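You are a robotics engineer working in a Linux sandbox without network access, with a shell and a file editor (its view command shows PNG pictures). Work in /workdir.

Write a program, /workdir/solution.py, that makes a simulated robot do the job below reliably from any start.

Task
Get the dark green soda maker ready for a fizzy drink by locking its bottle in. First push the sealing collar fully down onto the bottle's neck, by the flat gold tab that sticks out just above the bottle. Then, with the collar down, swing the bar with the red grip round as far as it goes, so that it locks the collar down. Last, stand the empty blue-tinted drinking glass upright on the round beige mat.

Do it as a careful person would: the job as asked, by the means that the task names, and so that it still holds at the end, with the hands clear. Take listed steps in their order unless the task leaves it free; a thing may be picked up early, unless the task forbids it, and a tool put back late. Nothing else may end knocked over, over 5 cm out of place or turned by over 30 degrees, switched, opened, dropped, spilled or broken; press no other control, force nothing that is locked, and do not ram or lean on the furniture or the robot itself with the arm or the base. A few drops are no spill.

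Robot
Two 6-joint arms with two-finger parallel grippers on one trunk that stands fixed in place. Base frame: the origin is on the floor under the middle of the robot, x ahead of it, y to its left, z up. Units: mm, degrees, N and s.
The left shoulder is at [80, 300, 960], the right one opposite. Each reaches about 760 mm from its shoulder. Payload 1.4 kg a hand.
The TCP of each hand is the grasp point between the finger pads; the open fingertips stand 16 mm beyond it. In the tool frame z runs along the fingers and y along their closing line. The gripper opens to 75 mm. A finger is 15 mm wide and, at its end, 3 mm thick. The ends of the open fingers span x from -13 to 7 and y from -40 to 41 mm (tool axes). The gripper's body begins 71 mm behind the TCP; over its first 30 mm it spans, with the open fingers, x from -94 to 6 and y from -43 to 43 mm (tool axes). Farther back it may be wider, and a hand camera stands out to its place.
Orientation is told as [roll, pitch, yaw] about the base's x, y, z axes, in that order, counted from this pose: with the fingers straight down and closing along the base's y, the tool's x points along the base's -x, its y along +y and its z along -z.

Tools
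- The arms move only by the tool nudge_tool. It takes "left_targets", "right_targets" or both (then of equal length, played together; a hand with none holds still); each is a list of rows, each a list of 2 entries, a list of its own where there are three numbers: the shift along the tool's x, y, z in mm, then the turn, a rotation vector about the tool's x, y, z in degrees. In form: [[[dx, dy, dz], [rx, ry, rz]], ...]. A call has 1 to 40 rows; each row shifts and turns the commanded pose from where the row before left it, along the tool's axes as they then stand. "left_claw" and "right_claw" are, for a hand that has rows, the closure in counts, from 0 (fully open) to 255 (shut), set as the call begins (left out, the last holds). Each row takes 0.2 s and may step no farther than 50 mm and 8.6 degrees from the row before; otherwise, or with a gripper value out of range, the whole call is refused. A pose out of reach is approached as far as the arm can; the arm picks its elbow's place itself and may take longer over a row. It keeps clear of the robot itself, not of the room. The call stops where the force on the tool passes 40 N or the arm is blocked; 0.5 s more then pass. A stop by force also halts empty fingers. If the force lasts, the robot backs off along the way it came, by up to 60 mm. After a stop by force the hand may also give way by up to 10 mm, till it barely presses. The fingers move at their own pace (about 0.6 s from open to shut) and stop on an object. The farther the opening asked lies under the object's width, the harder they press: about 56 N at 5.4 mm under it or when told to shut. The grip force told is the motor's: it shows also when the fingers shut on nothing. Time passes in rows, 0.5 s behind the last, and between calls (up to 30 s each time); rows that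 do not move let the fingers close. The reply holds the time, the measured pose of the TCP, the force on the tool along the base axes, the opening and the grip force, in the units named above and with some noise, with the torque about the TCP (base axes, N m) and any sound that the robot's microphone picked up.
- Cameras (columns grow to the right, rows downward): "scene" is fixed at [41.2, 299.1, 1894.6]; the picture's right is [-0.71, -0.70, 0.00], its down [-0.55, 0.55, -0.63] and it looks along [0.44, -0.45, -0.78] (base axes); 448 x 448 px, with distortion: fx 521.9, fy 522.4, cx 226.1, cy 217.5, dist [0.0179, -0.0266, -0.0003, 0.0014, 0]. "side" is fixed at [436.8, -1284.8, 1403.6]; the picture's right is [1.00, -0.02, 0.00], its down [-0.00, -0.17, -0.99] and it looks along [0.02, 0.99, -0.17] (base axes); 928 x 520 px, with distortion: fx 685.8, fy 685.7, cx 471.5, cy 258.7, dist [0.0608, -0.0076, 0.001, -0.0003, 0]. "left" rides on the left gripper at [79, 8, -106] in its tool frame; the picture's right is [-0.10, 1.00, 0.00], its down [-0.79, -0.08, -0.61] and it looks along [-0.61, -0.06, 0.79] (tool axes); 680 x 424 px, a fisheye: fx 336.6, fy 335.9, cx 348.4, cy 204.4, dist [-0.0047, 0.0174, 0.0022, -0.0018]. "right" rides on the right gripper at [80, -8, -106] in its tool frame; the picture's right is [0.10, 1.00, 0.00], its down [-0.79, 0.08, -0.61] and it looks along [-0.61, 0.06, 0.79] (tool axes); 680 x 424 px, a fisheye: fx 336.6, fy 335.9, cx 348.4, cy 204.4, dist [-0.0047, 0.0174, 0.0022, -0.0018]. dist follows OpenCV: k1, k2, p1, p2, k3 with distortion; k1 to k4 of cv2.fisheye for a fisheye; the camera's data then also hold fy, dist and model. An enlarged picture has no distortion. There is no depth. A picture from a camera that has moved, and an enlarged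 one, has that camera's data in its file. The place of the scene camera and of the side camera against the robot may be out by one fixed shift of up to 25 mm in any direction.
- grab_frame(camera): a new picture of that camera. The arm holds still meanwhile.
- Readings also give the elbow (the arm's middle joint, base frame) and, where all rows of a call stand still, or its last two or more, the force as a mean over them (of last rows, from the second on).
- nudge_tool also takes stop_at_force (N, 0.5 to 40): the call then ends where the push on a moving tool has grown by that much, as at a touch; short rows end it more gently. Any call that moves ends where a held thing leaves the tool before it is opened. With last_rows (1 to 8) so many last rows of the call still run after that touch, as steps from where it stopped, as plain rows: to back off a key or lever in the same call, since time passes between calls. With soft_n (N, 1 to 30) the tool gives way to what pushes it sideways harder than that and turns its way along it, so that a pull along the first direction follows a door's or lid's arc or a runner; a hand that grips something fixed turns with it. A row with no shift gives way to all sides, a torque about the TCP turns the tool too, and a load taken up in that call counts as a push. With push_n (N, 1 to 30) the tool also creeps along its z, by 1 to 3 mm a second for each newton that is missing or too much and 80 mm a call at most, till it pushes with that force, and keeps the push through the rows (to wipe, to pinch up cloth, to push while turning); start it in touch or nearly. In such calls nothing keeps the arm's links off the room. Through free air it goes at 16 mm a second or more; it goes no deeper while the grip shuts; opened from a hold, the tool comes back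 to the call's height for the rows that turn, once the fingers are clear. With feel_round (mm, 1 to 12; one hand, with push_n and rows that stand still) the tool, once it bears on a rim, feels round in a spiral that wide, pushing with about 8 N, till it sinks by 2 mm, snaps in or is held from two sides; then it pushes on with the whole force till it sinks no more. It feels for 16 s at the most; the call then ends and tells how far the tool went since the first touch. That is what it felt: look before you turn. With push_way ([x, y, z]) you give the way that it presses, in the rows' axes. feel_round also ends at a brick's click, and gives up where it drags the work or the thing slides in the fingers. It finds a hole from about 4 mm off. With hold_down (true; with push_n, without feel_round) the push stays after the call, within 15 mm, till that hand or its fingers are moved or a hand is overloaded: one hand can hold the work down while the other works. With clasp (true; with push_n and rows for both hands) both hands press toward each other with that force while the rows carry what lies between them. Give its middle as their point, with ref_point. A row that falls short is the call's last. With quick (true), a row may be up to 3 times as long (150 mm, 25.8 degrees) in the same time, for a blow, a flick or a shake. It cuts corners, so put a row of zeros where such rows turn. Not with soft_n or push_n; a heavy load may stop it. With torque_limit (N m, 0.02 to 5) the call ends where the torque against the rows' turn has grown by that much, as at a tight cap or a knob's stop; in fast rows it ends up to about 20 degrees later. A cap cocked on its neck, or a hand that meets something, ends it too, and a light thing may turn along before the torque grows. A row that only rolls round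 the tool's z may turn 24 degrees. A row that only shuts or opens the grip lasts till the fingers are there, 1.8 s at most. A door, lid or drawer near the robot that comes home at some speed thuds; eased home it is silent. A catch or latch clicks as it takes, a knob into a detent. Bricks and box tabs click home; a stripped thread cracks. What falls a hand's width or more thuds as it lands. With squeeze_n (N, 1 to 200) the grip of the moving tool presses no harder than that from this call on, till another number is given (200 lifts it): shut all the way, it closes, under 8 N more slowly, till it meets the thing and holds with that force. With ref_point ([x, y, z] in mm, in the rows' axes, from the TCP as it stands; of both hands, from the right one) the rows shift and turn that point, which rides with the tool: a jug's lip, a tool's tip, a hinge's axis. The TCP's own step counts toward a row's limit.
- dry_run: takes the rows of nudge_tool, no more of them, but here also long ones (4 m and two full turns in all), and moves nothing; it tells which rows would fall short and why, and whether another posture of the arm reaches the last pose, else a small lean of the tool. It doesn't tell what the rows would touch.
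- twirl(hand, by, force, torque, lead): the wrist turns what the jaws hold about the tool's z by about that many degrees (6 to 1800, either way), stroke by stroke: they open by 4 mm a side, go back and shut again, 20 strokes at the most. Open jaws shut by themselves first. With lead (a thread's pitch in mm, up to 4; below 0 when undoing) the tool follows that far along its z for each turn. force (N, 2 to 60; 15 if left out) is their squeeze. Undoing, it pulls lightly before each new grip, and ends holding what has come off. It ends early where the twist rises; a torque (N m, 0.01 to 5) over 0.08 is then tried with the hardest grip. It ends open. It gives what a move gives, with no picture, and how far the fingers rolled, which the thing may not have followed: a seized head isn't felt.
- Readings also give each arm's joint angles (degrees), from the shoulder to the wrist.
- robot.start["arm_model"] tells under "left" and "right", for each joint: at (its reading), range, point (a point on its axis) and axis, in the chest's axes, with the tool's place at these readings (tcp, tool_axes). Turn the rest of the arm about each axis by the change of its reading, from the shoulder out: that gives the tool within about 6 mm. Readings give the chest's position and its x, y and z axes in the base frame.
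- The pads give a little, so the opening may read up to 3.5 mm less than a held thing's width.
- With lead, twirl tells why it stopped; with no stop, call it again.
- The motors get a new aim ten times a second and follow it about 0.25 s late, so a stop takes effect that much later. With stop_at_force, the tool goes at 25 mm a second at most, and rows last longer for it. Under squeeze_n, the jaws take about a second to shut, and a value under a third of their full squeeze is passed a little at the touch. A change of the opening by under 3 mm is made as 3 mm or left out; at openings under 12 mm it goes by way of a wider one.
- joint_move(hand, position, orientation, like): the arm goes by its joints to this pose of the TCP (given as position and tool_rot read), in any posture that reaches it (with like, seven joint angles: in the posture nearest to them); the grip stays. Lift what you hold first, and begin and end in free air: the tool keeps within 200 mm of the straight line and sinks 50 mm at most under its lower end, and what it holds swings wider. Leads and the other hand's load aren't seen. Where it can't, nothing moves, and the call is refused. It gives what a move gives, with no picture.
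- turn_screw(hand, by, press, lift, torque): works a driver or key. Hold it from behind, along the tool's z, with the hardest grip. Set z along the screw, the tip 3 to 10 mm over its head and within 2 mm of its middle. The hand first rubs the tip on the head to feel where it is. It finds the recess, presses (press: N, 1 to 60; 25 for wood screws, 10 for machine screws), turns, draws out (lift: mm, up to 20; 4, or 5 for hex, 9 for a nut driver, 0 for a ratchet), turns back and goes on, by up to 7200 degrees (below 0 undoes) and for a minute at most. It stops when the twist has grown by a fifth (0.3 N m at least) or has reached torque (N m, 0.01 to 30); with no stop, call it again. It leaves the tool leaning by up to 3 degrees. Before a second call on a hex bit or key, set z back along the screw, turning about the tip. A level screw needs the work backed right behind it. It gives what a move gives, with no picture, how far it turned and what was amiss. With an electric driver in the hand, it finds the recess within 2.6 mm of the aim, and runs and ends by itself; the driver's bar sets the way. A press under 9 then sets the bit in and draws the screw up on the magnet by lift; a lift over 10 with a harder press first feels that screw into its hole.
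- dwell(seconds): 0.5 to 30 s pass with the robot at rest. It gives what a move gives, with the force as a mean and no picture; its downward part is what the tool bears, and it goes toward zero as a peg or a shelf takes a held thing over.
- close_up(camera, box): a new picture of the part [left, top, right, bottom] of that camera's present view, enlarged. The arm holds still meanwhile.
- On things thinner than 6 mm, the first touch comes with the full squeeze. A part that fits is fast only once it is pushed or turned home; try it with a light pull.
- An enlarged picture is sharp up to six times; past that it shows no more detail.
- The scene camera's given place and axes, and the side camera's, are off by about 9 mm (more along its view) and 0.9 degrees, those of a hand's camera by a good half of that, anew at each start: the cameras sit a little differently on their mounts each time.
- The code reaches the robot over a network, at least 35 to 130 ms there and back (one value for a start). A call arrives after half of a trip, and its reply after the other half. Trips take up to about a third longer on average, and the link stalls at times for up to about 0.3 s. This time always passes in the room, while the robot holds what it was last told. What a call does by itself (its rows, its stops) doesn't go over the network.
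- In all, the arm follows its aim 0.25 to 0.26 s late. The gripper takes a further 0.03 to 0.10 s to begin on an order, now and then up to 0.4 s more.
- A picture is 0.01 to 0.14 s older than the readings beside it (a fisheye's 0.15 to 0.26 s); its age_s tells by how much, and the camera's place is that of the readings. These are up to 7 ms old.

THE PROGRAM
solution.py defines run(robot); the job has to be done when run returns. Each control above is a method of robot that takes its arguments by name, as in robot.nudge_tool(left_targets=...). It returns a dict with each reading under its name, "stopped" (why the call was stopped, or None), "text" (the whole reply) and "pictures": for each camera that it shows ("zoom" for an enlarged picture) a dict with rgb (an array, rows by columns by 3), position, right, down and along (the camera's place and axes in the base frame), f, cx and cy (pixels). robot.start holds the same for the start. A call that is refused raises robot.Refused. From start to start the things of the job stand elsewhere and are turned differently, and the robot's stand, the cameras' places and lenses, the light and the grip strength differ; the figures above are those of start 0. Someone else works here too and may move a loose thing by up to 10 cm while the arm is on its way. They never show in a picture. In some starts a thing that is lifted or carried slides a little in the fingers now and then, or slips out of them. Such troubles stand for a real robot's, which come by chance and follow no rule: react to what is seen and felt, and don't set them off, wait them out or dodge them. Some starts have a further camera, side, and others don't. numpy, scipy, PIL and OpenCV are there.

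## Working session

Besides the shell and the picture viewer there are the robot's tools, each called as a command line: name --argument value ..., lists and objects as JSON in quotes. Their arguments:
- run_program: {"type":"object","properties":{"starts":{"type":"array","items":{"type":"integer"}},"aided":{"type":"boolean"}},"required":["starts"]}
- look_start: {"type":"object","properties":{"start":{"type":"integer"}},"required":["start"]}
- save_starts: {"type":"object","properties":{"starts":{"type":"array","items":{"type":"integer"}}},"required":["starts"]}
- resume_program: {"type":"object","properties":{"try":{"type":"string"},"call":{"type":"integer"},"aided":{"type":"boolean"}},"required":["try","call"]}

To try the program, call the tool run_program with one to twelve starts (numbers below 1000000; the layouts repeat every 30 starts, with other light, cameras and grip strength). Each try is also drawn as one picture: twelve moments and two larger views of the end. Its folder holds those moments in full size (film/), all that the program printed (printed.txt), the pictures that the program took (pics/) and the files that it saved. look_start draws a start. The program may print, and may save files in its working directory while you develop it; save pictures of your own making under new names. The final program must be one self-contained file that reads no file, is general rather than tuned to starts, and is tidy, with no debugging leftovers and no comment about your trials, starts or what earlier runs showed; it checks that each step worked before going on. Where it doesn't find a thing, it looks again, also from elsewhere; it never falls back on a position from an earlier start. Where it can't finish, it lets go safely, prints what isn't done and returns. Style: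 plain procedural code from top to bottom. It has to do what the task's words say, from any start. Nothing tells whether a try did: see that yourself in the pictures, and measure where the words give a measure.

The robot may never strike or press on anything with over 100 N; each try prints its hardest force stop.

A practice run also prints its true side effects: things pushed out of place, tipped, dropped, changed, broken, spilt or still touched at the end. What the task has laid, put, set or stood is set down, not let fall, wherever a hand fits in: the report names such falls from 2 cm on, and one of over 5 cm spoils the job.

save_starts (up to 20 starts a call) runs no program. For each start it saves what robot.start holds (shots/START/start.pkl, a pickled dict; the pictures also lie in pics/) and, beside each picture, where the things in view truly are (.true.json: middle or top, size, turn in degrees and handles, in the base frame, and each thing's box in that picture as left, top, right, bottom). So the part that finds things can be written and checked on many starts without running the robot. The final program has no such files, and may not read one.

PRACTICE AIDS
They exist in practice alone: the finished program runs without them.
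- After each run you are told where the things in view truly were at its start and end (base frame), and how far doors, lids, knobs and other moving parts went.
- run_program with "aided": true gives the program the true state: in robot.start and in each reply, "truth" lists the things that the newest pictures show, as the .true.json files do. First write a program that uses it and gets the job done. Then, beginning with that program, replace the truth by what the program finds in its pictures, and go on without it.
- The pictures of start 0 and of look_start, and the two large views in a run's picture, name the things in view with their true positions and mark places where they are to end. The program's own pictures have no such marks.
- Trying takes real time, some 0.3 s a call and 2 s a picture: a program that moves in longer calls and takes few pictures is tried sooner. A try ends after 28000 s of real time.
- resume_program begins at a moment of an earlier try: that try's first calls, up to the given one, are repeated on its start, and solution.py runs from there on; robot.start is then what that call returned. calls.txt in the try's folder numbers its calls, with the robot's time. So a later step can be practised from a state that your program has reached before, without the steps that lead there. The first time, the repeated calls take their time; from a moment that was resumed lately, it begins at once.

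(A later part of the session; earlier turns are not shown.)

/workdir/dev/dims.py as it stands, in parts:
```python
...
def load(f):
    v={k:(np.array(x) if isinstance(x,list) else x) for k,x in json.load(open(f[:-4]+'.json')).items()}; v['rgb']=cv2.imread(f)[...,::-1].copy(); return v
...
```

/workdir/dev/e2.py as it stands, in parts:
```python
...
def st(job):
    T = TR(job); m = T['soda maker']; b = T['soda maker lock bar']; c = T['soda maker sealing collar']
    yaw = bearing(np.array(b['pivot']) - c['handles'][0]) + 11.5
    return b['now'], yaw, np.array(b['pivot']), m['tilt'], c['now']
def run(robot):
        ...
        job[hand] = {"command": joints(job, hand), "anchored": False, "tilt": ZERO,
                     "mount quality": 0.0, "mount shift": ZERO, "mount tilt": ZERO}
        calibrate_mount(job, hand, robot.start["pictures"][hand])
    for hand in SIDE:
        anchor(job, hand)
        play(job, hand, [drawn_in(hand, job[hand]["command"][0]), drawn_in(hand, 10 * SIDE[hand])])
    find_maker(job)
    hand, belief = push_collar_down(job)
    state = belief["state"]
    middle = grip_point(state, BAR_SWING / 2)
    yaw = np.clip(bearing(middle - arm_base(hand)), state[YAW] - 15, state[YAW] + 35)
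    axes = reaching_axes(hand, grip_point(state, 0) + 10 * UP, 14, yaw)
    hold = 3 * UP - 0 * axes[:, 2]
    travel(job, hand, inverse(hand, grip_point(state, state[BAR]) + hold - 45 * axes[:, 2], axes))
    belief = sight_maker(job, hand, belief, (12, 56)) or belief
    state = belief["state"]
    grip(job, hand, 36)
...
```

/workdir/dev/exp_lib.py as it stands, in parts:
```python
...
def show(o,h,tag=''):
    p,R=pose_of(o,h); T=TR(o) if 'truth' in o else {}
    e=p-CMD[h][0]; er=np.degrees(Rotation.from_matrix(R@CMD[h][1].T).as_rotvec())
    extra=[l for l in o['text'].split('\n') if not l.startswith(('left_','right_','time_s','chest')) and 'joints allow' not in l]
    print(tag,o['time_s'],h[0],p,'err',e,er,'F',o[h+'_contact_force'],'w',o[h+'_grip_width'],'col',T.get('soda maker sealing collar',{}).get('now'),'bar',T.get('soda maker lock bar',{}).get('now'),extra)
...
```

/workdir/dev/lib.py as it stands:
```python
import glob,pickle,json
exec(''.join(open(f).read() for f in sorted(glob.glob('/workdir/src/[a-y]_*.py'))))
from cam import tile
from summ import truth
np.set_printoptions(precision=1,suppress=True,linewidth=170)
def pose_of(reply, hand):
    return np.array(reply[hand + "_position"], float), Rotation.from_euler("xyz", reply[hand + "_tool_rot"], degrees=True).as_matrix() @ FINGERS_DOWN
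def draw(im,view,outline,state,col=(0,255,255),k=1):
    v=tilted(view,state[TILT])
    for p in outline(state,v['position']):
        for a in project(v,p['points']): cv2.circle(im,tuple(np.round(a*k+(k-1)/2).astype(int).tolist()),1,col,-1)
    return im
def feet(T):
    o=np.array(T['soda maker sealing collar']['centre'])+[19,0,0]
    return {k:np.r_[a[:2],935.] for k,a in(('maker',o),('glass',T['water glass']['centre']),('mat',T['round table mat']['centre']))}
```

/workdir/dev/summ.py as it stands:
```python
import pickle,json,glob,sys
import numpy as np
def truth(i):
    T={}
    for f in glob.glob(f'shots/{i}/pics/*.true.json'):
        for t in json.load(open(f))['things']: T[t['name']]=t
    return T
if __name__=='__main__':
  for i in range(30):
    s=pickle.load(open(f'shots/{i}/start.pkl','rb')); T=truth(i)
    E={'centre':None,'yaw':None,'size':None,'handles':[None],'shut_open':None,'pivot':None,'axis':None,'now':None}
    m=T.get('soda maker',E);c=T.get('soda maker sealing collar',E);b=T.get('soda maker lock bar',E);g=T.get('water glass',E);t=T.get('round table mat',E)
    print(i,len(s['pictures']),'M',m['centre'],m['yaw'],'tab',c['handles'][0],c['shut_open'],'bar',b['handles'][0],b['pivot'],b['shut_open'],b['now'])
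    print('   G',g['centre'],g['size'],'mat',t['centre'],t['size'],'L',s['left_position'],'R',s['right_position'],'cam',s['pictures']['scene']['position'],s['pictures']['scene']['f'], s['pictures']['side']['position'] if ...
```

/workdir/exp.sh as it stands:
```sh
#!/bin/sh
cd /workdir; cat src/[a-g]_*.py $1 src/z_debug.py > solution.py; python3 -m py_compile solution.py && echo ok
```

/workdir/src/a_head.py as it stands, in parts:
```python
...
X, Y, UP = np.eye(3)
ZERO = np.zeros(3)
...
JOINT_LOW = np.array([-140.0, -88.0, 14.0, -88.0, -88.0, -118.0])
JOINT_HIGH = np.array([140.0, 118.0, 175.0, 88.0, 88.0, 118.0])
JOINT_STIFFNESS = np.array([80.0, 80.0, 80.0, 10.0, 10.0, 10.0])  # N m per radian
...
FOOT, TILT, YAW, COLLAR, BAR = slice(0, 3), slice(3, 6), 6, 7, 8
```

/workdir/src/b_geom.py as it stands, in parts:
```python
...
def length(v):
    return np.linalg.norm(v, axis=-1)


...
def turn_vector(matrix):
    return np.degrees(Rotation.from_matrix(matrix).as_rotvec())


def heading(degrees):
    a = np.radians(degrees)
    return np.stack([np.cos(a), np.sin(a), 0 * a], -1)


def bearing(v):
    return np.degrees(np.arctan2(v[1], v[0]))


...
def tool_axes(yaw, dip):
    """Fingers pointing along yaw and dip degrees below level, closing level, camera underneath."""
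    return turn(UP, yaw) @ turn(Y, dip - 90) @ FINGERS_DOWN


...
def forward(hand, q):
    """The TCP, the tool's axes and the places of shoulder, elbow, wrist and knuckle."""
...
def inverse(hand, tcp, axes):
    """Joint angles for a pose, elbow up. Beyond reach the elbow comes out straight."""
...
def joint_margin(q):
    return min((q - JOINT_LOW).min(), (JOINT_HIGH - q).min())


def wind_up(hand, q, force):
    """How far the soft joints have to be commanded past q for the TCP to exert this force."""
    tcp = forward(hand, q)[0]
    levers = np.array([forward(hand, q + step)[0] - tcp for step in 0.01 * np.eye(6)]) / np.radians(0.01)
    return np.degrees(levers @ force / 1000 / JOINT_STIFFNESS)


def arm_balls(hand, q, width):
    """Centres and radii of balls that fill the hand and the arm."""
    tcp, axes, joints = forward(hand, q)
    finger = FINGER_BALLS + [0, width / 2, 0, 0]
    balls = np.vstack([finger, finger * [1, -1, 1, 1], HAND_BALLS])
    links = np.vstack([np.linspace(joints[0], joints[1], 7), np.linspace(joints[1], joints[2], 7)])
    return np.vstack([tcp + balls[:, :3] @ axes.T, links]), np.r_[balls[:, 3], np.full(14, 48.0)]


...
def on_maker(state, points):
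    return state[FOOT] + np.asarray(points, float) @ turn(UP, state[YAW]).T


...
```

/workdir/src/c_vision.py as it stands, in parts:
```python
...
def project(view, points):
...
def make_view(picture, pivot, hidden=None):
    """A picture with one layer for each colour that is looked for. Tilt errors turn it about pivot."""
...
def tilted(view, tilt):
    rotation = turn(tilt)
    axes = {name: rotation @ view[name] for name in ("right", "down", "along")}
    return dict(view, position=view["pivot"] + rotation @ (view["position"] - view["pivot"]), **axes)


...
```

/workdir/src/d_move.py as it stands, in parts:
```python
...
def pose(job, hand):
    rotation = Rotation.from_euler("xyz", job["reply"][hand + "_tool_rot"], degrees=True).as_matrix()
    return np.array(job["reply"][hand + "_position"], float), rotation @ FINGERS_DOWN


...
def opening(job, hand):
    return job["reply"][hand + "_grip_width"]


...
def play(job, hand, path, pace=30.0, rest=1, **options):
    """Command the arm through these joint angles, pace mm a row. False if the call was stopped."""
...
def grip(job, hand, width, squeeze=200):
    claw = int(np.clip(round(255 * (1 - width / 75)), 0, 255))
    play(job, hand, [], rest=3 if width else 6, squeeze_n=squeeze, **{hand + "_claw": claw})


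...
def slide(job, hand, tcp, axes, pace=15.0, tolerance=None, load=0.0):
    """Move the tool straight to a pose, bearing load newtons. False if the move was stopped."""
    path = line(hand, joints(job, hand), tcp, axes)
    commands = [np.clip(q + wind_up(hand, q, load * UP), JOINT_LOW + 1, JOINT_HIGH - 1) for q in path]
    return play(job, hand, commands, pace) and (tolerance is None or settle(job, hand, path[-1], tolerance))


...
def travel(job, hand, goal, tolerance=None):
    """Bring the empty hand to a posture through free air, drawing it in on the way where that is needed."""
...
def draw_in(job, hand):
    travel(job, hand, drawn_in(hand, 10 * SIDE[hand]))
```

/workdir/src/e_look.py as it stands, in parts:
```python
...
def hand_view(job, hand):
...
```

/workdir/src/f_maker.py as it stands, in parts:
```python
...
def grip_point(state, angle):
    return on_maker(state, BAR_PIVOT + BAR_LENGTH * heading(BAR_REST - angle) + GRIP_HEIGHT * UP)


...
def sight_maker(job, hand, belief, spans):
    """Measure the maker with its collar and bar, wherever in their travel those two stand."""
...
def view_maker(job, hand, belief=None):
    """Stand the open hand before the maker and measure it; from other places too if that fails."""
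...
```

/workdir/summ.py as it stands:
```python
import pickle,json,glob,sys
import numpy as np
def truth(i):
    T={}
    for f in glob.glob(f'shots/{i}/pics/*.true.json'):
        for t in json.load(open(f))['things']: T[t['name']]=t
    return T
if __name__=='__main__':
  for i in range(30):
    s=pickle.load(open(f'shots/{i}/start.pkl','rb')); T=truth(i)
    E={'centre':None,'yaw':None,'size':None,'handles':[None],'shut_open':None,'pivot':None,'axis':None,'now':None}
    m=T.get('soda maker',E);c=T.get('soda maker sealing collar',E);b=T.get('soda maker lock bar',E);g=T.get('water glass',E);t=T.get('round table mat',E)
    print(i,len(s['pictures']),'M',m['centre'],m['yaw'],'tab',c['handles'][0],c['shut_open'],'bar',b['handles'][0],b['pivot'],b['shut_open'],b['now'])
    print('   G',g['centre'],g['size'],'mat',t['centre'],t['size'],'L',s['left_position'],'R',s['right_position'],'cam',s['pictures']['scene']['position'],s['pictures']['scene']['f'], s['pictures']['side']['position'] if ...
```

```bash
cd /workdir && for s in 3 5 8 18; do echo == $s; grep -B2 click runs/010_start$s/log.txt | cut -c1-170; grep "FIT.*maker" runs/010_start$s/log.txt | tail -1 | cut -c1-200; done; grep -B3 blocked runs/010_start8/log.txt | cut -c1-170|head -12;  rm -f pics/m.png; python3 - <<'E'
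import pickle,cv2,numpy as np
ims=[]
for s in (5,8,18):
    L=pickle.load(open(f'runs/010_start{s}/log.pkl','rb'))
    for l in L[-2:]:
        ims.append(cv2.resize(l['pic']['rgb'][:240,140:540][::-1,::-1],None,fx=1.6,fy=1.6,interpolation=cv2.INTER_CUBIC))
M=np.vstack([np.hstack(ims[i:i+2]) for i in (0,2,4)])
cv2.imwrite('pics/m.png',(255*(M[...,::-1]/255.)**0.6).astype(np.uint8))
E
```

```text
== 3
 mv 22.1 push_collar_down/press_tab r [ 567.2   -9.2 1190.4] dq [-0.2  2.2  2.   8.9  0.2  0.1] F [3 1 8] w 0.0  col 0.7 bar 0.0 
 mv 23.3 push_collar_down/press_tab r [ 565.7  -10.  1188. ] dq [-0.1  3.5  2.9 11.9 -0.   0.2] F [-2  0  6] w 0.0  col 0.8 bar 0.0 
 mv 24.4 push_collar_down/press_tab r [ 565.3  -10.9 1180.2] dq [-0.1  4.5  3.6 14.8 -0.1  0.2] F [ 1  2 11] w 0.0  col 8.0 bar 0.0 ['heard: click']
FIT 7 sight_maker maker [637.8  -3.1 923.7   0.2  -2.1  -0.1   0.1   6.5   0.4] q 0.94 head 80/91 tab 100/100 grip 100/100 button 0/100 foot 0/0
== 5
 mv 23.1 push_collar_down/press_tab l [ 613.3  351.4 1206.2] dq [-0.1  1.9  2.9 10.1  0.3  0.1] F [4 0 9] w 0.0  col 0.5 bar 0.0 
 mv 24.3 push_collar_down/press_tab l [ 611.1  351.2 1203.5] dq [-0.1  3.2  3.8 13.1  0.3  0. ] F [ 0  1 10] w 0.0  col 0.5 bar 0.0 
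 mv 25.4 push_collar_down/press_tab l [ 610.   350.2 1195.1] dq [-0.   4.3  4.1 16.1  0.3  0. ] F [-1  0 10] w 0.0  col 8.0 bar 0.0 ['heard: click']
FIT 7 sight_maker maker [678.6 348.3 939.7  -0.9   1.5  -1.1  -0.6   7.   -1.2] q 0.77 head 50/78 tab 81/100 grip 100/100 button 0/28 foot 0/0
== 8
 mv 26.8 push_collar_down/press_tab l [ 513.5   56.8 1196.1] dq [ 0.   4.2  3.9 15.5 -0.   0. ] F [ 1 -1 14] w 0.0  col 0.4 bar 0.0 
 mv 28.0 push_collar_down/press_tab l [ 512.5   57.  1194.9] dq [ 0.1  5.3  4.9 18.7  0.1 -0.1] F [ 0  0 14] w 0.0  col 0.6 bar 0.0 
 mv 29.3 push_collar_down/press_tab l [ 512.5   56.8 1184.2] dq [ 0.   5.8  5.6 21.6  0.2 -0.1] F [ 2 -1 16] w 0.0  col 8.0 bar 0.0 ['heard: click']
FIT 7 sight_maker maker [583.5  48.8 937.1   1.2  -0.8  -2.4  -0.5   7.7   0.6] q 0.76 head 63/74 tab 53/100 grip 100/100 button 0/57 foot 0/0
== 18
 mv 24.1 push_collar_down/press_tab r [ 518.1  -56.6 1200.6] dq [ 0.   3.   3.3 11.3 -0.1  0.1] F [-3 -1  8] w 0.0  col 0.5 bar 0.0 
 mv 25.3 push_collar_down/press_tab r [ 517.9  -55.6 1198.7] dq [-0.   4.   4.1 15.1 -0.3  0. ] F [ 1  1 11] w 0.0  col 0.6 bar 0.0 
 mv 26.5 push_collar_down/press_tab r [ 517.   -56.5 1190.9] dq [ 0.   4.7  5.2 17.5 -0.4  0. ] F [ 0  1 14] w 0.0  col 8.0 bar 0.0 ['heard: click']
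FIT 8 sight_maker maker [589.7 -51.9 933.9   2.6   1.6   1.6  -0.3   6.9  -0.1] q 0.77 head 71/86 tab 65/100 grip 100/100 button 0/100 foot 0/0
 mv 81.7  l [ 532.3  -17.3 1204.9] dq [ 1.   7.   6.5 25.9  1.4  0.7] F [ 2 -4 20] w 13.2  col 8.0 bar 1.4 
 mv 82.9  l [ 532.6  -16.8 1204.8] dq [ 1.4  6.8  6.5 26.6  2.5  1. ] F [ 0 -2 16] w 13.2  col 8.0 bar 1.4 
 mv 84.1  l [ 532.6  -16.2 1204.6] dq [ 1.8  6.6  6.3 27.5  3.6  1.2] F [ 1 -6 17] w 13.2  col 8.0 bar 1.4 
 mv 85.9  l [ 534.5  -19.8 1216.2] dq [0. 0. 0. 0. 0. 0.] F [-1  2  0] w 13.2  col 8.0 bar 0.0 ['stops so far: 1', 'stopped in row 3 (left hand): the arm was blocked; the
```

View /workdir/pics/m.png

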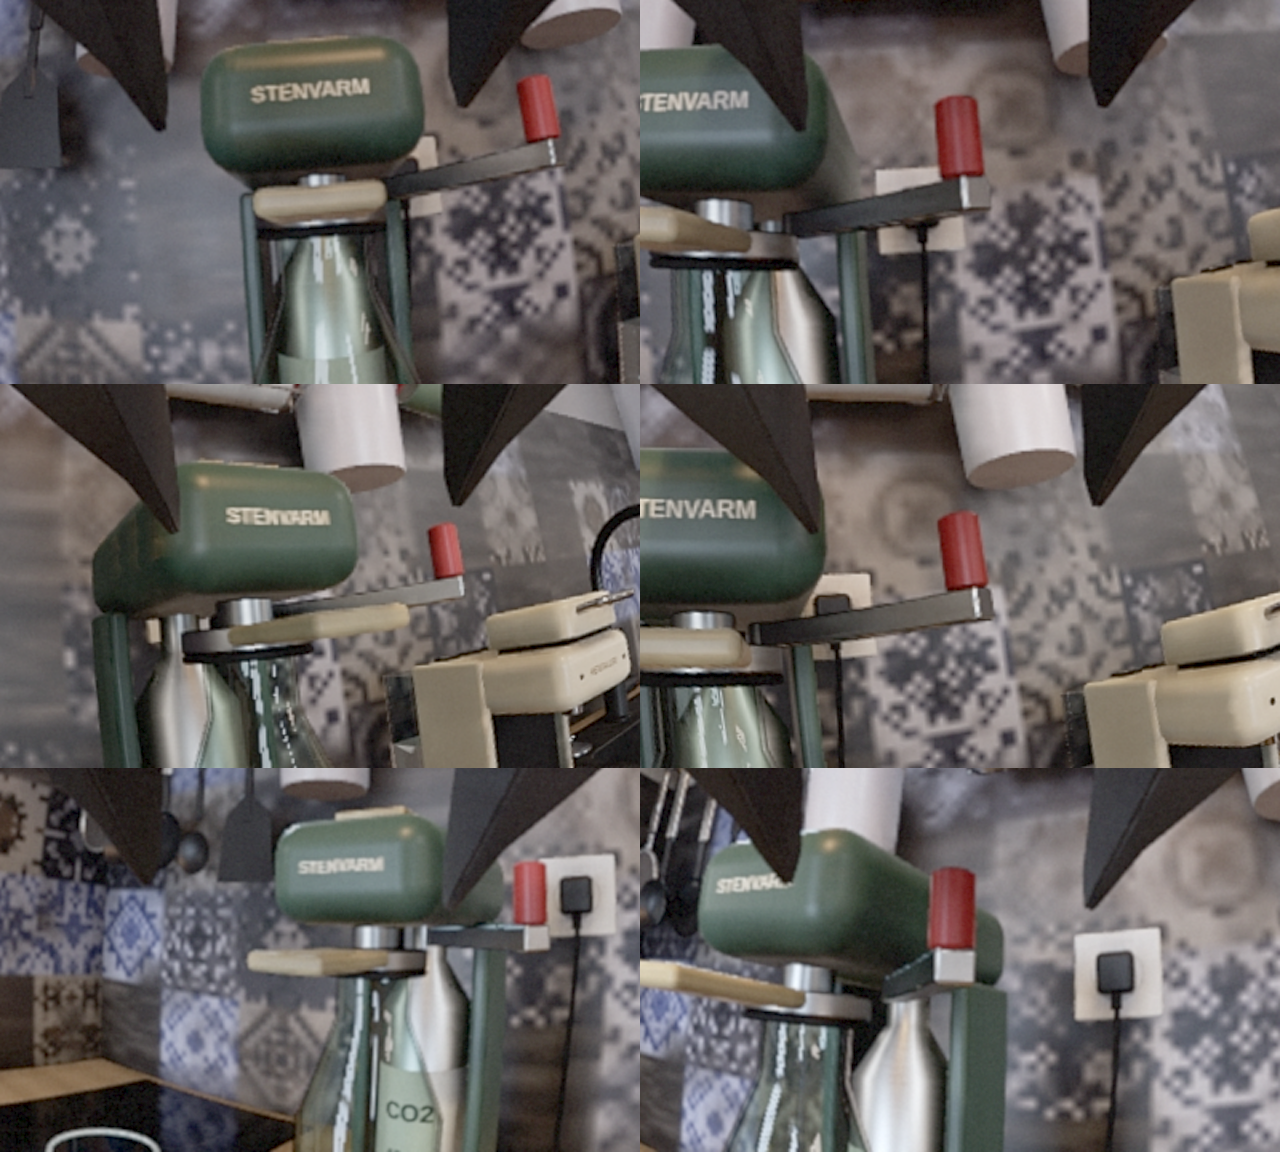

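```bash
cd /workdir && for s in 3 5 18 8; do echo == $s; grep -B4 blocked runs/010_start$s/log.txt | cut -c1-150 | head -5; done; grep -n -i -B2 "block" runs/010_start3/calls.txt | cut -c1-600 | head; tail -12 runs/010_start8/calls.txt | cut -c1-300
```

```text
== 3
 mv 63.6  r [ 590.6  -74.3 1196.5] dq [ 4.5  4.3  2.8 13.1  9.1  2.4] F [ 5 -9 11] w 13.1  col 8.0 bar 0.4 
 mv 64.8  r [ 579.8  -58.8 1196.5] dq [ 3.7  4.5  3.3 11.4  9.3  2.6] F [ 1 -9  8] w 12.9  col 8.0 bar 0.9 
 mv 66.5  r [ 580.6  -60.3 1196. ] dq [ 0.3  3.8  3.6 12.4 -0.6  0. ] F [ 2 -1 11] w 12.7  col 8.0 bar 0.7 
 mv 68.5  r [ 582.6  -60.2 1184.3] dq [ 0.1  7.1  6.5 24.7 -0.   0.1] F [ 1 -1 18] w 12.7  col 8.0 bar 0.6 
 mv 70.1  r [ 582.5  -60.1 1200.2] dq [0. 0. 0. 0. 0. 0.] F [-8 -4  0] w 12.7  col 8.0 bar 0.5 ['stops so far: 1', 'stopped in row 3 (right hand): the
== 5
 mv 66.7  l [ 633.4  278.  1209.3] dq [ 4.7  3.5  2.6 15.9  9.7  2.5] F [  2 -12  10] w 13.5  col 8.0 bar 0.4 
 mv 67.8  l [ 623.5  293.7 1208.7] dq [ 4.   4.3  2.8 13.2 10.8  2.3] F [-2 -8 10] w 13.2  col 8.0 bar 0.5 
 mv 69.7  l [ 623.3  288.2 1209. ] dq [ 0.7  4.   3.1 12.9 -0.3 -0.3] F [ 1 -2 11] w 13.5  col 8.0 bar 0.5 
 mv 71.4  l [ 625.2  287.4 1197.8] dq [-0.   7.2  6.  25.1  0.3 -0.4] F [-1 -1 16] w 13.5  col 8.0 bar 0.4 
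 mv 73.1  l [ 624.4  286.8 1214. ] dq [0. 0. 0. 0. 0. 0.] F [-6  0  0] w 13.5  col 8.0 bar 0.2 ['stops so far: 1', 'stopped in row 3 (left hand): the 
== 18
 mv 80.0  r [ 522.5  -74.8 1195.5] dq [ 2.1  7.   7.4 23.4  5.1  3.2] F [-4 -8 16] w 13.0  col 8.0 bar 24.5 
 mv 81.2  r [ 522.   -74.  1195.4] dq [ 2.7  7.3  7.2 23.2  6.4  3.6] F [ 0 -7 19] w 13.0  col 8.0 bar 24.5 
 mv 82.5  r [ 522.   -73.4 1195.7] dq [ 3.2  7.3  7.4 22.8  7.7  4. ] F [ 0 -9 17] w 13.0  col 8.0 bar 24.5 
 mv 83.7  r [ 521.8  -73.1 1195.6] dq [ 3.9  7.5  7.2 22.6  8.8  4.4] F [ -1 -11  18] w 13.0  col 8.0 bar 24.5 
 mv 85.4  r [ 523.1  -79.6 1211.2] dq [0. 0. 0. 0. 0. 0.] F [-4 -3  0] w 12.9  col 8.0 bar 24.5 ['stops so far: 1', 'stopped in row 3 (right hand): th
== 8
 mv 80.4  l [ 531.8  -18.1 1205. ] dq [ 0.4  7.4  6.4 25.   0.6  0.3] F [ 2 -2 20] w 13.2  col 8.0 bar 1.4 
 mv 81.7  l [ 532.3  -17.3 1204.9] dq [ 1.   7.   6.5 25.9  1.4  0.7] F [ 2 -4 20] w 13.2  col 8.0 bar 1.4 
 mv 82.9  l [ 532.6  -16.8 1204.8] dq [ 1.4  6.8  6.5 26.6  2.5  1. ] F [ 0 -2 16] w 13.2  col 8.0 bar 1.4 
 mv 84.1  l [ 532.6  -16.2 1204.6] dq [ 1.8  6.6  6.3 27.5  3.6  1.2] F [ 1 -6 17] w 13.2  col 8.0 bar 1.4 
 mv 85.9  l [ 534.5  -19.8 1216.2] dq [0. 0. 0. 0. 0. 0.] F [-1  2  0] w 13.2  col 8.0 bar 0.0 ['stops so far: 1', 'stopped in row 3 (left hand): the 
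53 77.3 s nudge_tool
54 79.2 s nudge_tool
55 80.4 s nudge_tool
56 81.7 s nudge_tool
57 82.9 s nudge_tool
58 84.1 s nudge_tool
59 85.9 s nudge_tool
60 88.7 s nudge_tool
61 91.3 s nudge_tool
62 92.8 s nudge_tool
63 94.2 s nudge_tool
64 96.2 s nudge_tool
```

```bash
cd /workdir && python3 - <<'E'
s=open('src/b_geom.py').read()
old=s[s.index('def wind_up'):s.index('def arm_balls')]
new='''def wind_up(hand, q, force, torque=ZERO):
    """How far the soft joints have to be commanded past q for the TCP to exert this force and torque (N m)."""
    tcp, axes, _ = forward(hand, q)
    work = []
    for step in 0.01 * np.eye(6):
        moved, turned, _ = forward(hand, q + step)
        work.append((moved - tcp) @ force / 1000 + np.radians(turn_vector(turned @ axes.T)) @ torque)
    return np.degrees(np.array(work) / np.radians(0.01) / JOINT_STIFFNESS)


'''
open('src/b_geom.py','w').write(s.replace(old,new))
e=open('dev/e2.py').read()
e=e[:e.index('    state = belief["state"]')]
e+='''    h0 = hand
    hand = 'left' if job['soda maker'][1] > 75 else 'right'
    if hand != h0:
        draw_in(job, h0); belief = view_maker(job, hand, view_maker(job, hand))
    angle = 0
    for name, deep, high, lead in (('grip', 4, 1, 0), ('bar', 9, -18, 0), ('bar', 9, -18, 0)):
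        state = belief["state"]
        yaw = state[YAW] + 40 - angle - lead
        while joint_margin(inverse(hand, grip_point(state, angle) + 10 * heading(yaw), tool_axes(yaw, 4))) < 12: yaw -= 2
        axes = tool_axes(yaw, 4)
        hold = high * UP + deep * axes[:, 2]
        travel(job, hand, inverse(hand, grip_point(state, angle) + hold - 50 * axes[:, 2], axes))
        grip(job, hand, 75)
        belief = sight_maker(job, hand, belief, (12, 56)) or belief
        state = belief["state"]
        grip(job, hand, 36)
        slide(job, hand, grip_point(state, state[BAR]) + hold - 35 * axes[:, 2], axes, tolerance=1.5)
        slide(job, hand, grip_point(state, state[BAR]) + hold, axes, pace=8, tolerance=1.2)
        grip(job, hand, 0, squeeze=200)
        hand_view(job, hand)
        robot.grab_frame(camera='scene')
        play(job, hand, [])
        print(name, hand, 'yaw %.0f' % yaw, opening(job, hand), st(job)[0], state[BAR])
        def apply(F, D, M):
            q = inverse(hand, pose(job, hand)[0], tool_axes(bearing(pose(job, hand)[1][:, 2]), 4))
            push = F * heading(90 + 0.8 * (40 - st(job)[0])) - D * UP
            return play(job, hand, [np.clip(q + wind_up(hand, q, push, -M * UP), JOINT_LOW + 1, JOINT_HIGH - 1)], pace=25, rest=2)
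        D = 6
        apply(0, D, 0); s0 = st(job); out = []
        for M in np.arange(0.2, 2.2, 0.2):
            if not apply(min(3 + 4 * M, 7), D, M): print('stopped', job['reply']['text'][-100:]); break
            s = st(job); y = bearing(pose(job, hand)[1][:, 2])
            out.append('%.1f:%.1f(y%.0f w%.0f)%s' % (M, s[0], y - yaw, opening(job, hand), job['reply'].get('heard') or ''))
            if s[0] > min(s0[0] + 12, 39) or y < yaw - 25 or abs(s[1] - s0[1]) > 1.2 or length(s[2] - s0[2]) > 2.5: break
        print(' '.join(out), '| dyaw %.1f' % (s[1] - s0[1]), s[2] - s0[2], 'tilt', s[3], 'F', job['reply'][hand + '_contact_force'], job['reply'][hand + '_torque'])
        apply(0, 0, 0); apply(0, 0, 0)
        grip(job, hand, 36)
        tcp, axes = pose(job, hand)
        slide(job, hand, tcp - 45 * axes[:, 2] + 5 * UP, axes, pace=10)
        angle = st(job)[0]
        if angle > 39: break
'''
open('dev/e3.py','w').write(e)
E
./exp.sh dev/e3.py
```

```text
ok
```

run_program --starts '[3,5,8]' --aided true

```text
start 3: the program ran to its end; ended at 133 s after 103 calls; force stops 0; side effects: soda maker lock was not taken as far as it goes; picture: runs/011_start3/film.png
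truly, at the start (base frame, mm): soda maker sealing collar middle [611.0, 0.0, 1187.0], slid to 0.3 (shut 0.0, open 8.0); soda maker lock bar middle [624.0, -59.0, 1194.0], turned to 0.0 degrees (shut 0.0, open 40.0); water glass middle [726.0, 151.0, 988.0], turned 8.0 degrees; round table mat middle [513.0, -230.0, 937.0], turned 28.0 degrees; back ring minus button middle [473.0, 327.0, 941.0], slid to -0.0 (shut 0.0, open 2.0); back ring plus button middle [473.0, 267.0, 941.0], slid to -0.0 (shut 0.0, open 2.0); back ring switch middle [472.0, 235.0, 944.0], turned to -8.0 degrees (shut -8.0, open 8.0); front ring plus button middle [473.0, 417.0, 941.0], slid to -0.0 (shut 0.0, open 2.0); front ring minus button middle [473.0, 477.0, 941.0], slid to -0.0 (shut 0.0, open 2.0); front ring switch middle [472.0, 509.0, 944.0], turned to -8.0 degrees (shut -8.0, open 8.0); cutlery drawer middle [533.0, 340.0, 756.0], slid to 0.0 (shut 0.0, open 377.0); soda bottle middle [630.0, 0.0, 1062.0], turned -90.0 degrees
truly, at the end (base frame, mm): soda maker sealing collar middle [611.0, 2.0, 1179.0], slid to 8.0 (shut 0.0, open 8.0); soda maker lock bar middle [616.0, -46.0, 1194.0], turned to 13.4 degrees (shut 0.0, open 40.0); water glass middle [726.0, 151.0, 988.0], turned 8.0 degrees; round table mat middle [513.0, -230.0, 937.0], turned 28.0 degrees; soda maker gas button middle [640.0, 1.0, 1254.0], slid to -0.0 (shut 0.0, open 2.0); soda maker middle [672.0, 1.0, 1092.0], turned -91.0 degrees; soda bottle middle [630.0, 1.0, 1062.0], turned -91.0 degrees; back ring minus button middle [473.0, 327.0, 941.0], slid to -0.0 (shut 0.0, open 2.0); back ring plus button middle [473.0, 267.0, 941.0], slid to -0.0 (shut 0.0, open 2.0); back ring switch middle [472.0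, 235.0, 944.0], turned to -8.0 degrees (shut -8.0, open 8.0); coffee capsule lid middle [709.0, -350.0, 1161.0], turned to -0.0 degrees (shut 0.0, open 92.0); front ring minus button middle [473.0, 477.0, 941.0], slid to -0.0 (shut 0.0, open 2.0); front ring switch middle [472.0, 509.0, 944.0], turned to -8.0 degrees (shut -8.0, open 8.0); espresso button middle [826.0, -314.0, 1135.0], slid to -0.0 (shut 0.0, open 2.0); capsule coffee machine middle [788.0, -350.0, 1042.0], turned -90.0 degrees; long coffee button middle [826.0, -350.0, 1135.0], slid to -0.0 (shut 0.0, open 2.0)
truly, parts that move: soda maker sealing collar slides from 0 (shut) to 8 (open) mm: 0.3 at the start, 0.3 to 8 on the way, 8 at the end; soda maker lock bar turns from 0 (shut) to 40 (open) degrees: 0 at the start, 0 to 13.4 on the way, 13.4 at the end; back ring minus button slides from 0 (shut) to 2 (open) mm: -0 at the start, -0 to -0 on the way, -0 at the end; back ring plus button slides from 0 (shut) to 2 (open) mm: -0 at the start, -0 to -0 on the way, -0 at the end; back ring switch turns from -8 (shut) to 8 (open) degrees: -8 at the start, -8 to -8 on the way, -8 at the end; front ring plus button slides from 0 (shut) to 2 (open) mm: -0 at the start, -0 to -0 on the way, -0 at the end; front ring minus button slides from 0 (shut) to 2 (open) mm: -0 at the start, -0 to -0 on the way, -0 at the end; front ring switch turns from -8 (shut) to 8 (open) degrees: -8 at the start, -8 to -8 on the way, -8 at the end
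grip right yaw 40 12.5 0.0 0.3691812745713121
0.2:0.1(y1 w12) 0.4:0.1(y1 w12) 0.6:0.1(y0 w12) 0.8:0.1(y-0 w12) 1.0:0.1(y-1 w12) 1.2:0.2(y-3 w12) 1.4:0.2(y-4 w12) 1.6:0.2(y-7 w13) 1.8:0.2(y-10 w13) 2.0:0.2(y-13 w12) | dyaw 0.0 [0. 0. 0.] tilt 0 F [4.1, -0.4, 9.0] [-0.15, 0.07, 0.17]
bar right yaw 40 12.3 0.1 0.39889154880584465
0.2:0.1(y1 w12) 0.4:0.1(y0 w12) 0.6:0.2(y0 w12) 0.8:0.4(y-0 w12) 1.0:0.4(y-0 w12) 1.2:0.7(y-1 w12) 1.4:0.9(y-2 w12) 1.6:1.7(y-3 w12) 1.8:3.0(y-4 w12) 2.0:4.8(y-6 w12) | dyaw -1.0 [0. 0. 0.] tilt 0 F [1.8, -2.2, 7.6] [-0.02, -0.26, 0.39]
bar right yaw 36 12.2 4.9 5.926016916566004
0.2:4.9(y0 w12) 0.4:4.9(y0 w12) 0.6:5.0(y-0 w12) 0.8:5.3(y-0 w12) 1.0:6.0(y-1 w12) 1.2:7.0(y-2 w12) 1.4:8.1(y-4 w12) 1.6:9.6(y-5 w12) 1.8:11.3(y-7 w12) 2.0:13.3(y-10 w12) | dyaw 0.0 [0. 0. 0.] tilt 0 F [3.7, -0.3, 8.5] [-0.2, 0.03, 0.34]

start 5: the program ran to its end; ended at 76 s after 54 calls; force stops 0; side effects: soda maker lock was not taken as far as it goes; picture: runs/011_start5/film.png
truly, at the start (base frame, mm): soda maker sealing collar middle [661.0, 350.0, 1187.0], slid to 0.3 (shut 0.0, open 8.0); soda maker lock bar middle [674.0, 291.0, 1194.0], turned to 0.0 degrees (shut 0.0, open 40.0); water glass middle [547.0, 483.0, 988.0], turned 110.0 degrees; round table mat middle [535.0, 144.0, 937.0], turned 123.0 degrees; back ring switch middle [522.0, 585.0, 944.0], turned to -8.0 degrees (shut -8.0, open 8.0); sink cupboard left door middle [438.0, -239.0, 493.0], turned to 0.0 degrees (shut 0.0, open 90.0); pan cupboard door middle [438.0, 170.0, 493.0], turned to 0.0 degrees (shut 0.0, open 90.0); soda bottle middle [680.0, 350.0, 1062.0], turned -90.0 degrees; back ring plus button middle [523.0, 617.0, 941.0], slid to -0.0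 (shut 0.0, open 2.0)
truly, at the end (base frame, mm): soda maker sealing collar middle [661.0, 350.0, 1179.0], slid to 8.0 (shut 0.0, open 8.0); soda maker lock bar middle [674.0, 291.0, 1194.0], turned to 0.0 degrees (shut 0.0, open 40.0); water glass middle [547.0, 483.0, 988.0], turned 110.0 degrees; round table mat middle [535.0, 144.0, 937.0], turned 123.0 degrees; soda maker gas button middle [690.0, 350.0, 1253.0], slid to -0.0 (shut 0.0, open 2.0); soda bottle middle [680.0, 350.0, 1062.0], turned -90.0 degrees; soda maker middle [723.0, 350.0, 1092.0], turned -90.0 degrees; back ring switch middle [522.0, 585.0, 944.0], turned to -8.0 degrees (shut -8.0, open 8.0); back ring plus button middle [523.0, 617.0, 941.0], slid to -0.0 (shut 0.0, open 2.0); coffee capsule lid middle [759.0, 0.0, 1161.0], turned to -0.0 degrees (shut 0.0, open 92.0); capsule coffee machine plug middle [1006.0, 264.0, 1227.0], turned -90.0 degrees; espresso button middle [876.0, 36.0, 1135.0], slid to -0.0 (shut 0.0, open 2.0)
truly, parts that move: soda maker sealing collar slides from 0 (shut) to 8 (open) mm: 0.3 at the start, 0.3 to 8 on the way, 8 at the end; soda maker lock bar turns from 0 (shut) to 40 (open) degrees: 0 at the start, 0 to 0 on the way, 0 at the end; back ring switch turns from -8 (shut) to 8 (open) degrees: -8 at the start, -8 to -8 on the way, -8 at the end; sink cupboard left door turns from 0 (shut) to 90 (open) degrees: 0 at the start, 0 to 0 on the way, 0 at the end; pan cupboard door turns from 0 (shut) to 90 (open) degrees: 0 at the start, 0 to 0 on the way, 0 at the end; back ring plus button slides from 0 (shut) to 2 (open) mm: -0 at the start, -0 to -0 on the way, -0 at the end; soda maker gas button slides from 0 (shut) to 2 (open) mm: -0 at the start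, -0 to -0 on the way, -0 at the end; coffee capsule lid turns from 0 (shut) to 92 (open) degrees: -0 at the start, -0 to -0 on the way, -0 at the end
Traceback (most recent call last):
  File "solution.py", line 936, in run
    try: _run(robot)
         ~~~~^^^^^^^
  File "solution.py", line 858, in run
    hand, belief = push_collar_down(job)
                   ~~~~~~~~~~~~~~~~^^^^^
  File "solution.py", line 790, in push_collar_down
    raise RuntimeError("the collar does not stay down")
RuntimeError: the collar does not stay down

start 8: the program ran to its end; ended at 152 s after 111 calls; force stops 0; side effects: soda maker lock was not taken as far as it goes; picture: runs/011_start8/film.png
truly, at the start (base frame, mm): soda maker sealing collar middle [561.0, 50.0, 1187.0], slid to 0.3 (shut 0.0, open 8.0); soda maker lock bar middle [574.0, -9.0, 1194.0], turned to 0.0 degrees (shut 0.0, open 40.0); water glass middle [535.0, 200.0, 988.0], turned -72.0 degrees; round table mat middle [423.0, -178.0, 937.0], turned 26.0 degrees; back ring switch middle [422.0, 285.0, 944.0], turned to -8.0 degrees (shut -8.0, open 8.0); back ring plus button middle [423.0, 317.0, 941.0], slid to -0.0 (shut 0.0, open 2.0); back ring minus button middle [423.0, 377.0, 941.0], slid to -0.0 (shut 0.0, open 2.0); front ring plus button middle [423.0, 467.0, 941.0], slid to -0.0 (shut 0.0, open 2.0); front ring minus button middle [423.0, 527.0, 941.0], slid to -0.0 (shut 0.0, open 2.0); front ring switch middle [422.0, 559.0, 944.0], turned to -8.0 degrees (shut -8.0, open 8.0); cutlery drawer middle [483.0, 390.0, 756.0], slid to 0.0 (shut 0.0, open 377.0); soda bottle middle [580.0, 50.0, 1062.0], turned -90.0 degrees; soda maker middle [623.0, 50.0, 1092.0],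 turned -90.0 degrees; soda maker gas button middle [590.0, 50.0, 1253.0], slid to -0.0 (shut 0.0, open 2.0)
truly, at the end (base frame, mm): soda maker sealing collar middle [561.0, 51.0, 1179.0], slid to 8.0 (shut 0.0, open 8.0); soda maker lock bar middle [565.0, 5.0, 1194.0], turned to 15.6 degrees (shut 0.0, open 40.0); water glass middle [535.0, 200.0, 988.0], turned -72.0 degrees; round table mat middle [423.0, -178.0, 937.0], turned 26.0 degrees; soda maker gas button middle [590.0, 51.0, 1253.0], slid to -0.0 (shut 0.0, open 2.0); soda maker middle [622.0, 50.0, 1092.0], turned -91.0 degrees; soda bottle middle [580.0, 51.0, 1062.0], turned -91.0 degrees; coffee capsule lid middle [659.0, -300.0, 1161.0], turned to -0.0 degrees (shut 0.0, open 92.0); espresso button middle [776.0, -264.0, 1135.0], slid to -0.0 (shut 0.0, open 2.0); capsule coffee machine middle [738.0, -300.0, 1042.0], turned -90.0 degrees; capsule coffee machine plug middle [906.0, -36.0, 1227.0], turned -90.0 degrees; capsule coffee machine cord middle [853.0, -77.0, 1003.0]; coffee machine power button middle [776.0, -336.0, 1135.0], slid to -0.0 (shut 0.0, open 2.0); cutlery drawer middle [483.0, 390.0, 756.0], slid to 0.0 (shut 0.0, open 377.0); kitchen paper roll middle [848.0, -30.0, 1477.0], turned 180.0 degrees
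truly, parts that move: soda maker sealing collar slides from 0 (shut) to 8 (open) mm: 0.3 at the start, 0.3 to 8 on the way, 8 at the end; soda maker lock bar turns from 0 (shut) to 40 (open) degrees: 0 at the start, 0 to 16.1 on the way, 15.6 at the end; back ring switch turns from -8 (shut) to 8 (open) degrees: -8 at the start, -8 to -8 on the way, -8 at the end; back ring plus button slides from 0 (shut) to 2 (open) mm: -0 at the start, -0 to -0 on the way, -0 at the end; back ring minus button slides from 0 (shut) to 2 (open) mm: -0 at the start, -0 to -0 on the way, -0 at the end; front ring plus button slides from 0 (shut) to 2 (open) mm: -0 at the start, -0 to -0 on the way, -0 at the end; front ring minus button slides from 0 (shut) to 2 (open) mm: -0 at the start, -0 to -0 on the way, -0 at the end; front ring switch turns from -8 (shut) to 8 (open) degrees: -8 at the start, -8 to -8 on the way, -8 at the end
grip right yaw 40 12.8 0.1 0.550629438849238
0.2:0.1(y1 w13) 0.4:0.1(y0 w13) 0.6:0.1(y-0 w13) 0.8:0.2(y-1 w13) 1.0:0.2(y-2 w13) 1.2:0.2(y-4 w12) 1.4:0.2(y-6 w13) 1.6:0.2(y-8 w13) 1.8:0.3(y-11 w13) 2.0:0.3(y-14 w13) | dyaw -0.5 [0. 0. 0.] tilt 0 F [1.7, -1.1, 5.6] [-0.17, 0.17, 0.19]
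bar right yaw 40 12.0 0.6 1.4204048162785057
0.2:0.6(y1 w12) 0.4:0.6(y1 w12) 0.6:0.7(y1 w12) 0.8:1.0(y0 w12) 1.0:1.7(y-0 w12) 1.2:2.7(y-1 w12) 1.4:4.0(y-3 w12) 1.6:5.4(y-4 w12) 1.8:7.4(y-6 w12) 2.0:9.7(y-9 w12) | dyaw 0.0 [0. 0. 0.] tilt 0 F [1.8, 0.0, 6.9] [-0.01, -0.12, 0.23]
bar right yaw 30 12.4 10.2 10.653808168320094
0.2:10.2(y1 w12) 0.4:10.5(y1 w12) 0.6:10.7(y0 w12) 0.8:11.2(y-0 w12) 1.0:12.0(y-1 w12) 1.2:13.0(y-2 w12) 1.4:14.0(y-4 w12) 1.6:15.3(y-5 w12) 1.8:15.9(y-7 w12) 2.0:16.1(y-8 w12) | dyaw -0.5 [0. 0. 0.] tilt 0 F [0.7, -5.0, 3.9] [-0.09, 0.14, 0.85]
```

```bash
cd /workdir && grep -E "FIT|click" runs/011_start5/log.txt | cut -c1-190; cat > dev/show.py <<'E'
import sys; sys.path.insert(0,'/workdir/dev')
from lib import *
# usage: show.py out cols run:id ...
ims=[]
for a in sys.argv[3:]:
    r,i=a.split(':'); L=pickle.load(open(glob.glob(f'runs/{r}/log.pkl')[0],'rb')); l=L[int(i)]
    v=make_view(l['pic'],l['pivot'],l['hidden']); im=(255*(l['pic']['rgb']/255.)**0.7).astype(np.uint8).copy()
    k=float(sys.argv[2]); im=cv2.resize(im,None,fx=k,fy=k,interpolation=cv2.INTER_CUBIC)
    for f in {f['outline']:f for f in l['fits']}.values():
        if f['outline']!='outline': draw(im,v,globals()[f['outline']],f['res']['state'],k=k)
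    if k>1: im=im[:424,int(340*k)-340:int(340*k)+340]
    s=424*min(k,1)/im.shape[0]; im=cv2.resize(im,None,fx=s,fy=s); W=int(680*min(k,1)); c=np.zeros((im.shape[0],W,3),np.uint8); c[:,:min(W,im.shape[1])]=im[:,:W]
    cv2.putText(c,a,(5,c.shape[0]-8),0,0.5,(255,255,0),1); ims.append(c)
n=int(sys.argv[1]); ims+=[ims[0]*0]*(-len(ims)%n)
cv2.imwrite('pics/m.png',np.vstack([np.hstack(ims[i:i+n]) for i in range(0,len(ims),n)])[...,::-1])
E
rm -f pics/m.png; python3 dev/show.py 2 2 011_start5:5 011_start5:6
```

```text
FIT 0 calibrate_mount outli [-4.9 -1.7  6.5 -0.3 -0.1  0.2] q 0.96 1 92/100 -1 100/100
FIT 1 calibrate_mount outli [-1.6 -3.2  1.   0.1 -0.2 -0. ] q 0.98 1 100/100 -1 95/100
FIT 2 find_maker/search_view maker [691.5 333.3 938.7  -0.    0.1  -0.   -0.2  -0.   -0. ] q 0.89 head 97/100 tab 60/100 grip 95/100 button 100/100 foot 85/100
FIT 3 find_maker/search_view maker [676.1 334.7 938.2   0.    0.    0.    0.7  -0.    0. ] q 0.81 head 87/100 tab 78/100 grip 95/100 button 85/100 foot 48/100
FIT 4 iew_maker/sight_maker/sight/locate maker [681.8 351.2 936.3  -1.4   2.2  -0.2  -0.3   0.6  -0.4] q 0.74 head 94/94 tab 10/100 grip 79/79 button 30/100 foot 0/0
FIT 4 collar_down/view_maker/sight_maker maker [681.9 351.3 935.9  -1.4   2.3  -0.2  -0.3   0.5  -0.5] q 0.74 head 95/95 tab 10/100 grip 79/79 button 30/100 foot 0/0
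FIT 5 iew_maker/sight_maker/sight/locate maker [680.  351.9 937.3  -1.1   2.8  -0.3  -0.1  -0.7  -0.2] q 0.73 head 91/100 tab 6/100 grip 100/100 button 100/100 foot 0/0
FIT 5 collar_down/view_maker/sight_maker maker [679.8 351.7 937.2  -1.    2.9  -0.4  -0.1  -0.9  -0.1] q 0.77 head 91/100 tab 35/100 grip 100/100 button 100/100 foot 0/0
 mv 24.4 push_collar_down/press_tab l [ 607.7  349.9 1195.6] dq [ 0.   4.1  4.  14.8  0.2  0. ] F [-1 -1 10] w 0.0  col 8.0 bar 0.0 ['heard: click']
FIT 6 iew_maker/sight_maker/sight/locate maker [680.1 351.  937.1  -0.8   3.   -0.2  -0.1  -1.1  -0.2] q 0.71 head 92/100 tab 0/100 grip 95/100 button 100/100 foot 0/0
FIT 6 collar_down/view_maker/sight_maker maker [680.1 351.1 936.9  -0.8   3.1  -0.1  -0.1  -0.9  -0.2] q 0.72 head 94/100 tab 0/100 grip 95/100 button 100/100 foot 0/0
FIT 7 iew_maker/sight_maker/sight/locate maker [680.6 351.1 936.9  -0.8   3.3  -0.3  -0.1  -2.1  -0.1] q 0.70 head 92/100 tab 0/100 grip 100/100 button 75/100 foot 0/0
FIT 7 collar_down/view_maker/sight_maker maker [680.7 351.1 936.7  -0.8   3.4  -0.4  -0.1  -1.3  -0.2] q 0.70 head 92/100 tab 0/100 grip 100/100 button 75/100 foot 0/0
FIT 8 iew_maker/sight_maker/sight/locate maker [680.7 350.7 937.2  -0.8   3.   -0.3  -0.1  -1.2  -0.2] q 0.71 head 91/100 tab 0/100 grip 100/100 button 100/100 foot 0/0
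FIT 8 collar_down/view_maker/sight_maker maker [680.7 350.7 937.5  -0.8   2.9  -0.3  -0.1   3.   -0.2] q 0.71 head 87/100 tab 3/100 grip 100/100 button 100/100 foot 0/0
```

View /workdir/pics/m.png

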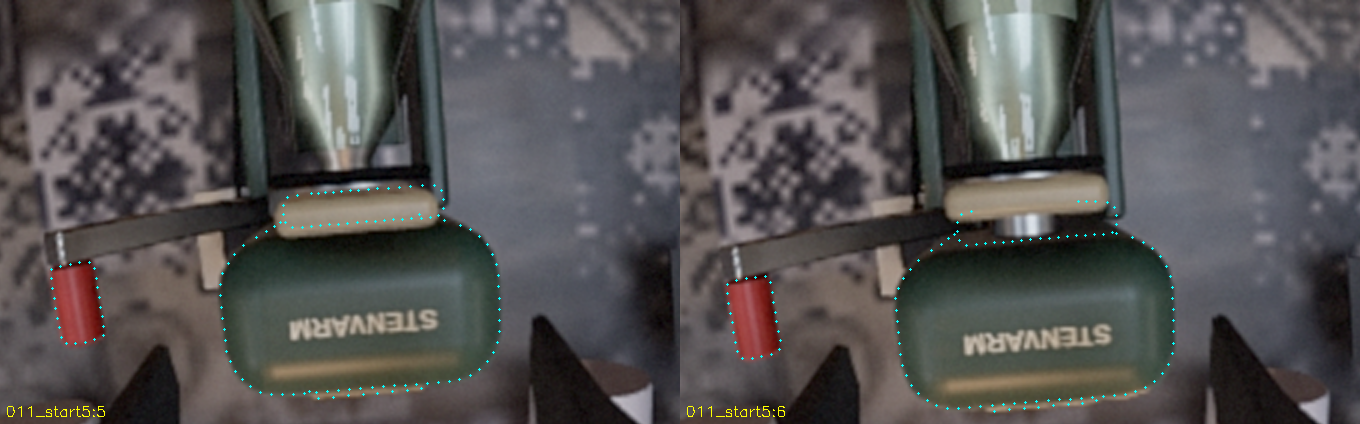

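```bash
cd /workdir && cat > dev/t6.py <<'E'
import sys; sys.path.insert(0,'/workdir/dev')
from lib import *
ims=[]
for a in sys.argv[1:]:
    r,i=a.split(':'); l=pickle.load(open(f'runs/{r}/log.pkl','rb'))[int(i)]
    v=make_view(l['pic'],l['pivot'],l['hidden']); st=l['fits'][-1]['res']['state']
    u,w=project(tilted(v,st[TILT]),on_maker(st,[-60,-15,265])).astype(int); u=np.clip(u,110,570); w=np.clip(w,65,350)
    sl=np.s_[w-65:w+65,u-110:u+110]
    R,G,B=np.moveaxis(np.log(cv2.GaussianBlur(v["smooth"], (0, 0), 0.6) + 4), -1, 0)
    g=lambda x:np.repeat(np.clip(np.nan_to_num(x[sl])*255,0,255).astype(np.uint8)[...,None],3,2)
    ims.append(np.hstack([v['rgb'][sl],g(v['gold']),g(v['green']),g((G-B)/0.6),g((R-G+0.1)/0.5),g((G-3)/2.5)]))
cv2.imwrite('pics/m.png',np.vstack(ims)[...,::-1])
E
rm -f pics/m.png; python3 dev/t6.py 011_start5:5 011_start5:6 011_start8:5 011_start8:8 011_start3:6 011_start3:9 010_start18:7 011_start8:12
```

```text
Traceback (most recent call last):
  File "/workdir/dev/t6.py", line 6, in <module>
    v=make_view(l['pic'],l['pivot'],l['hidden']); st=l['fits'][-1]['res']['state']
                                                     ~~~~~~~~~^^^^
IndexError: list index out of range
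```

View /workdir/pics/m.png

```text
The path /workdir/pics/m.png does not exist. Please provide a valid path.
```

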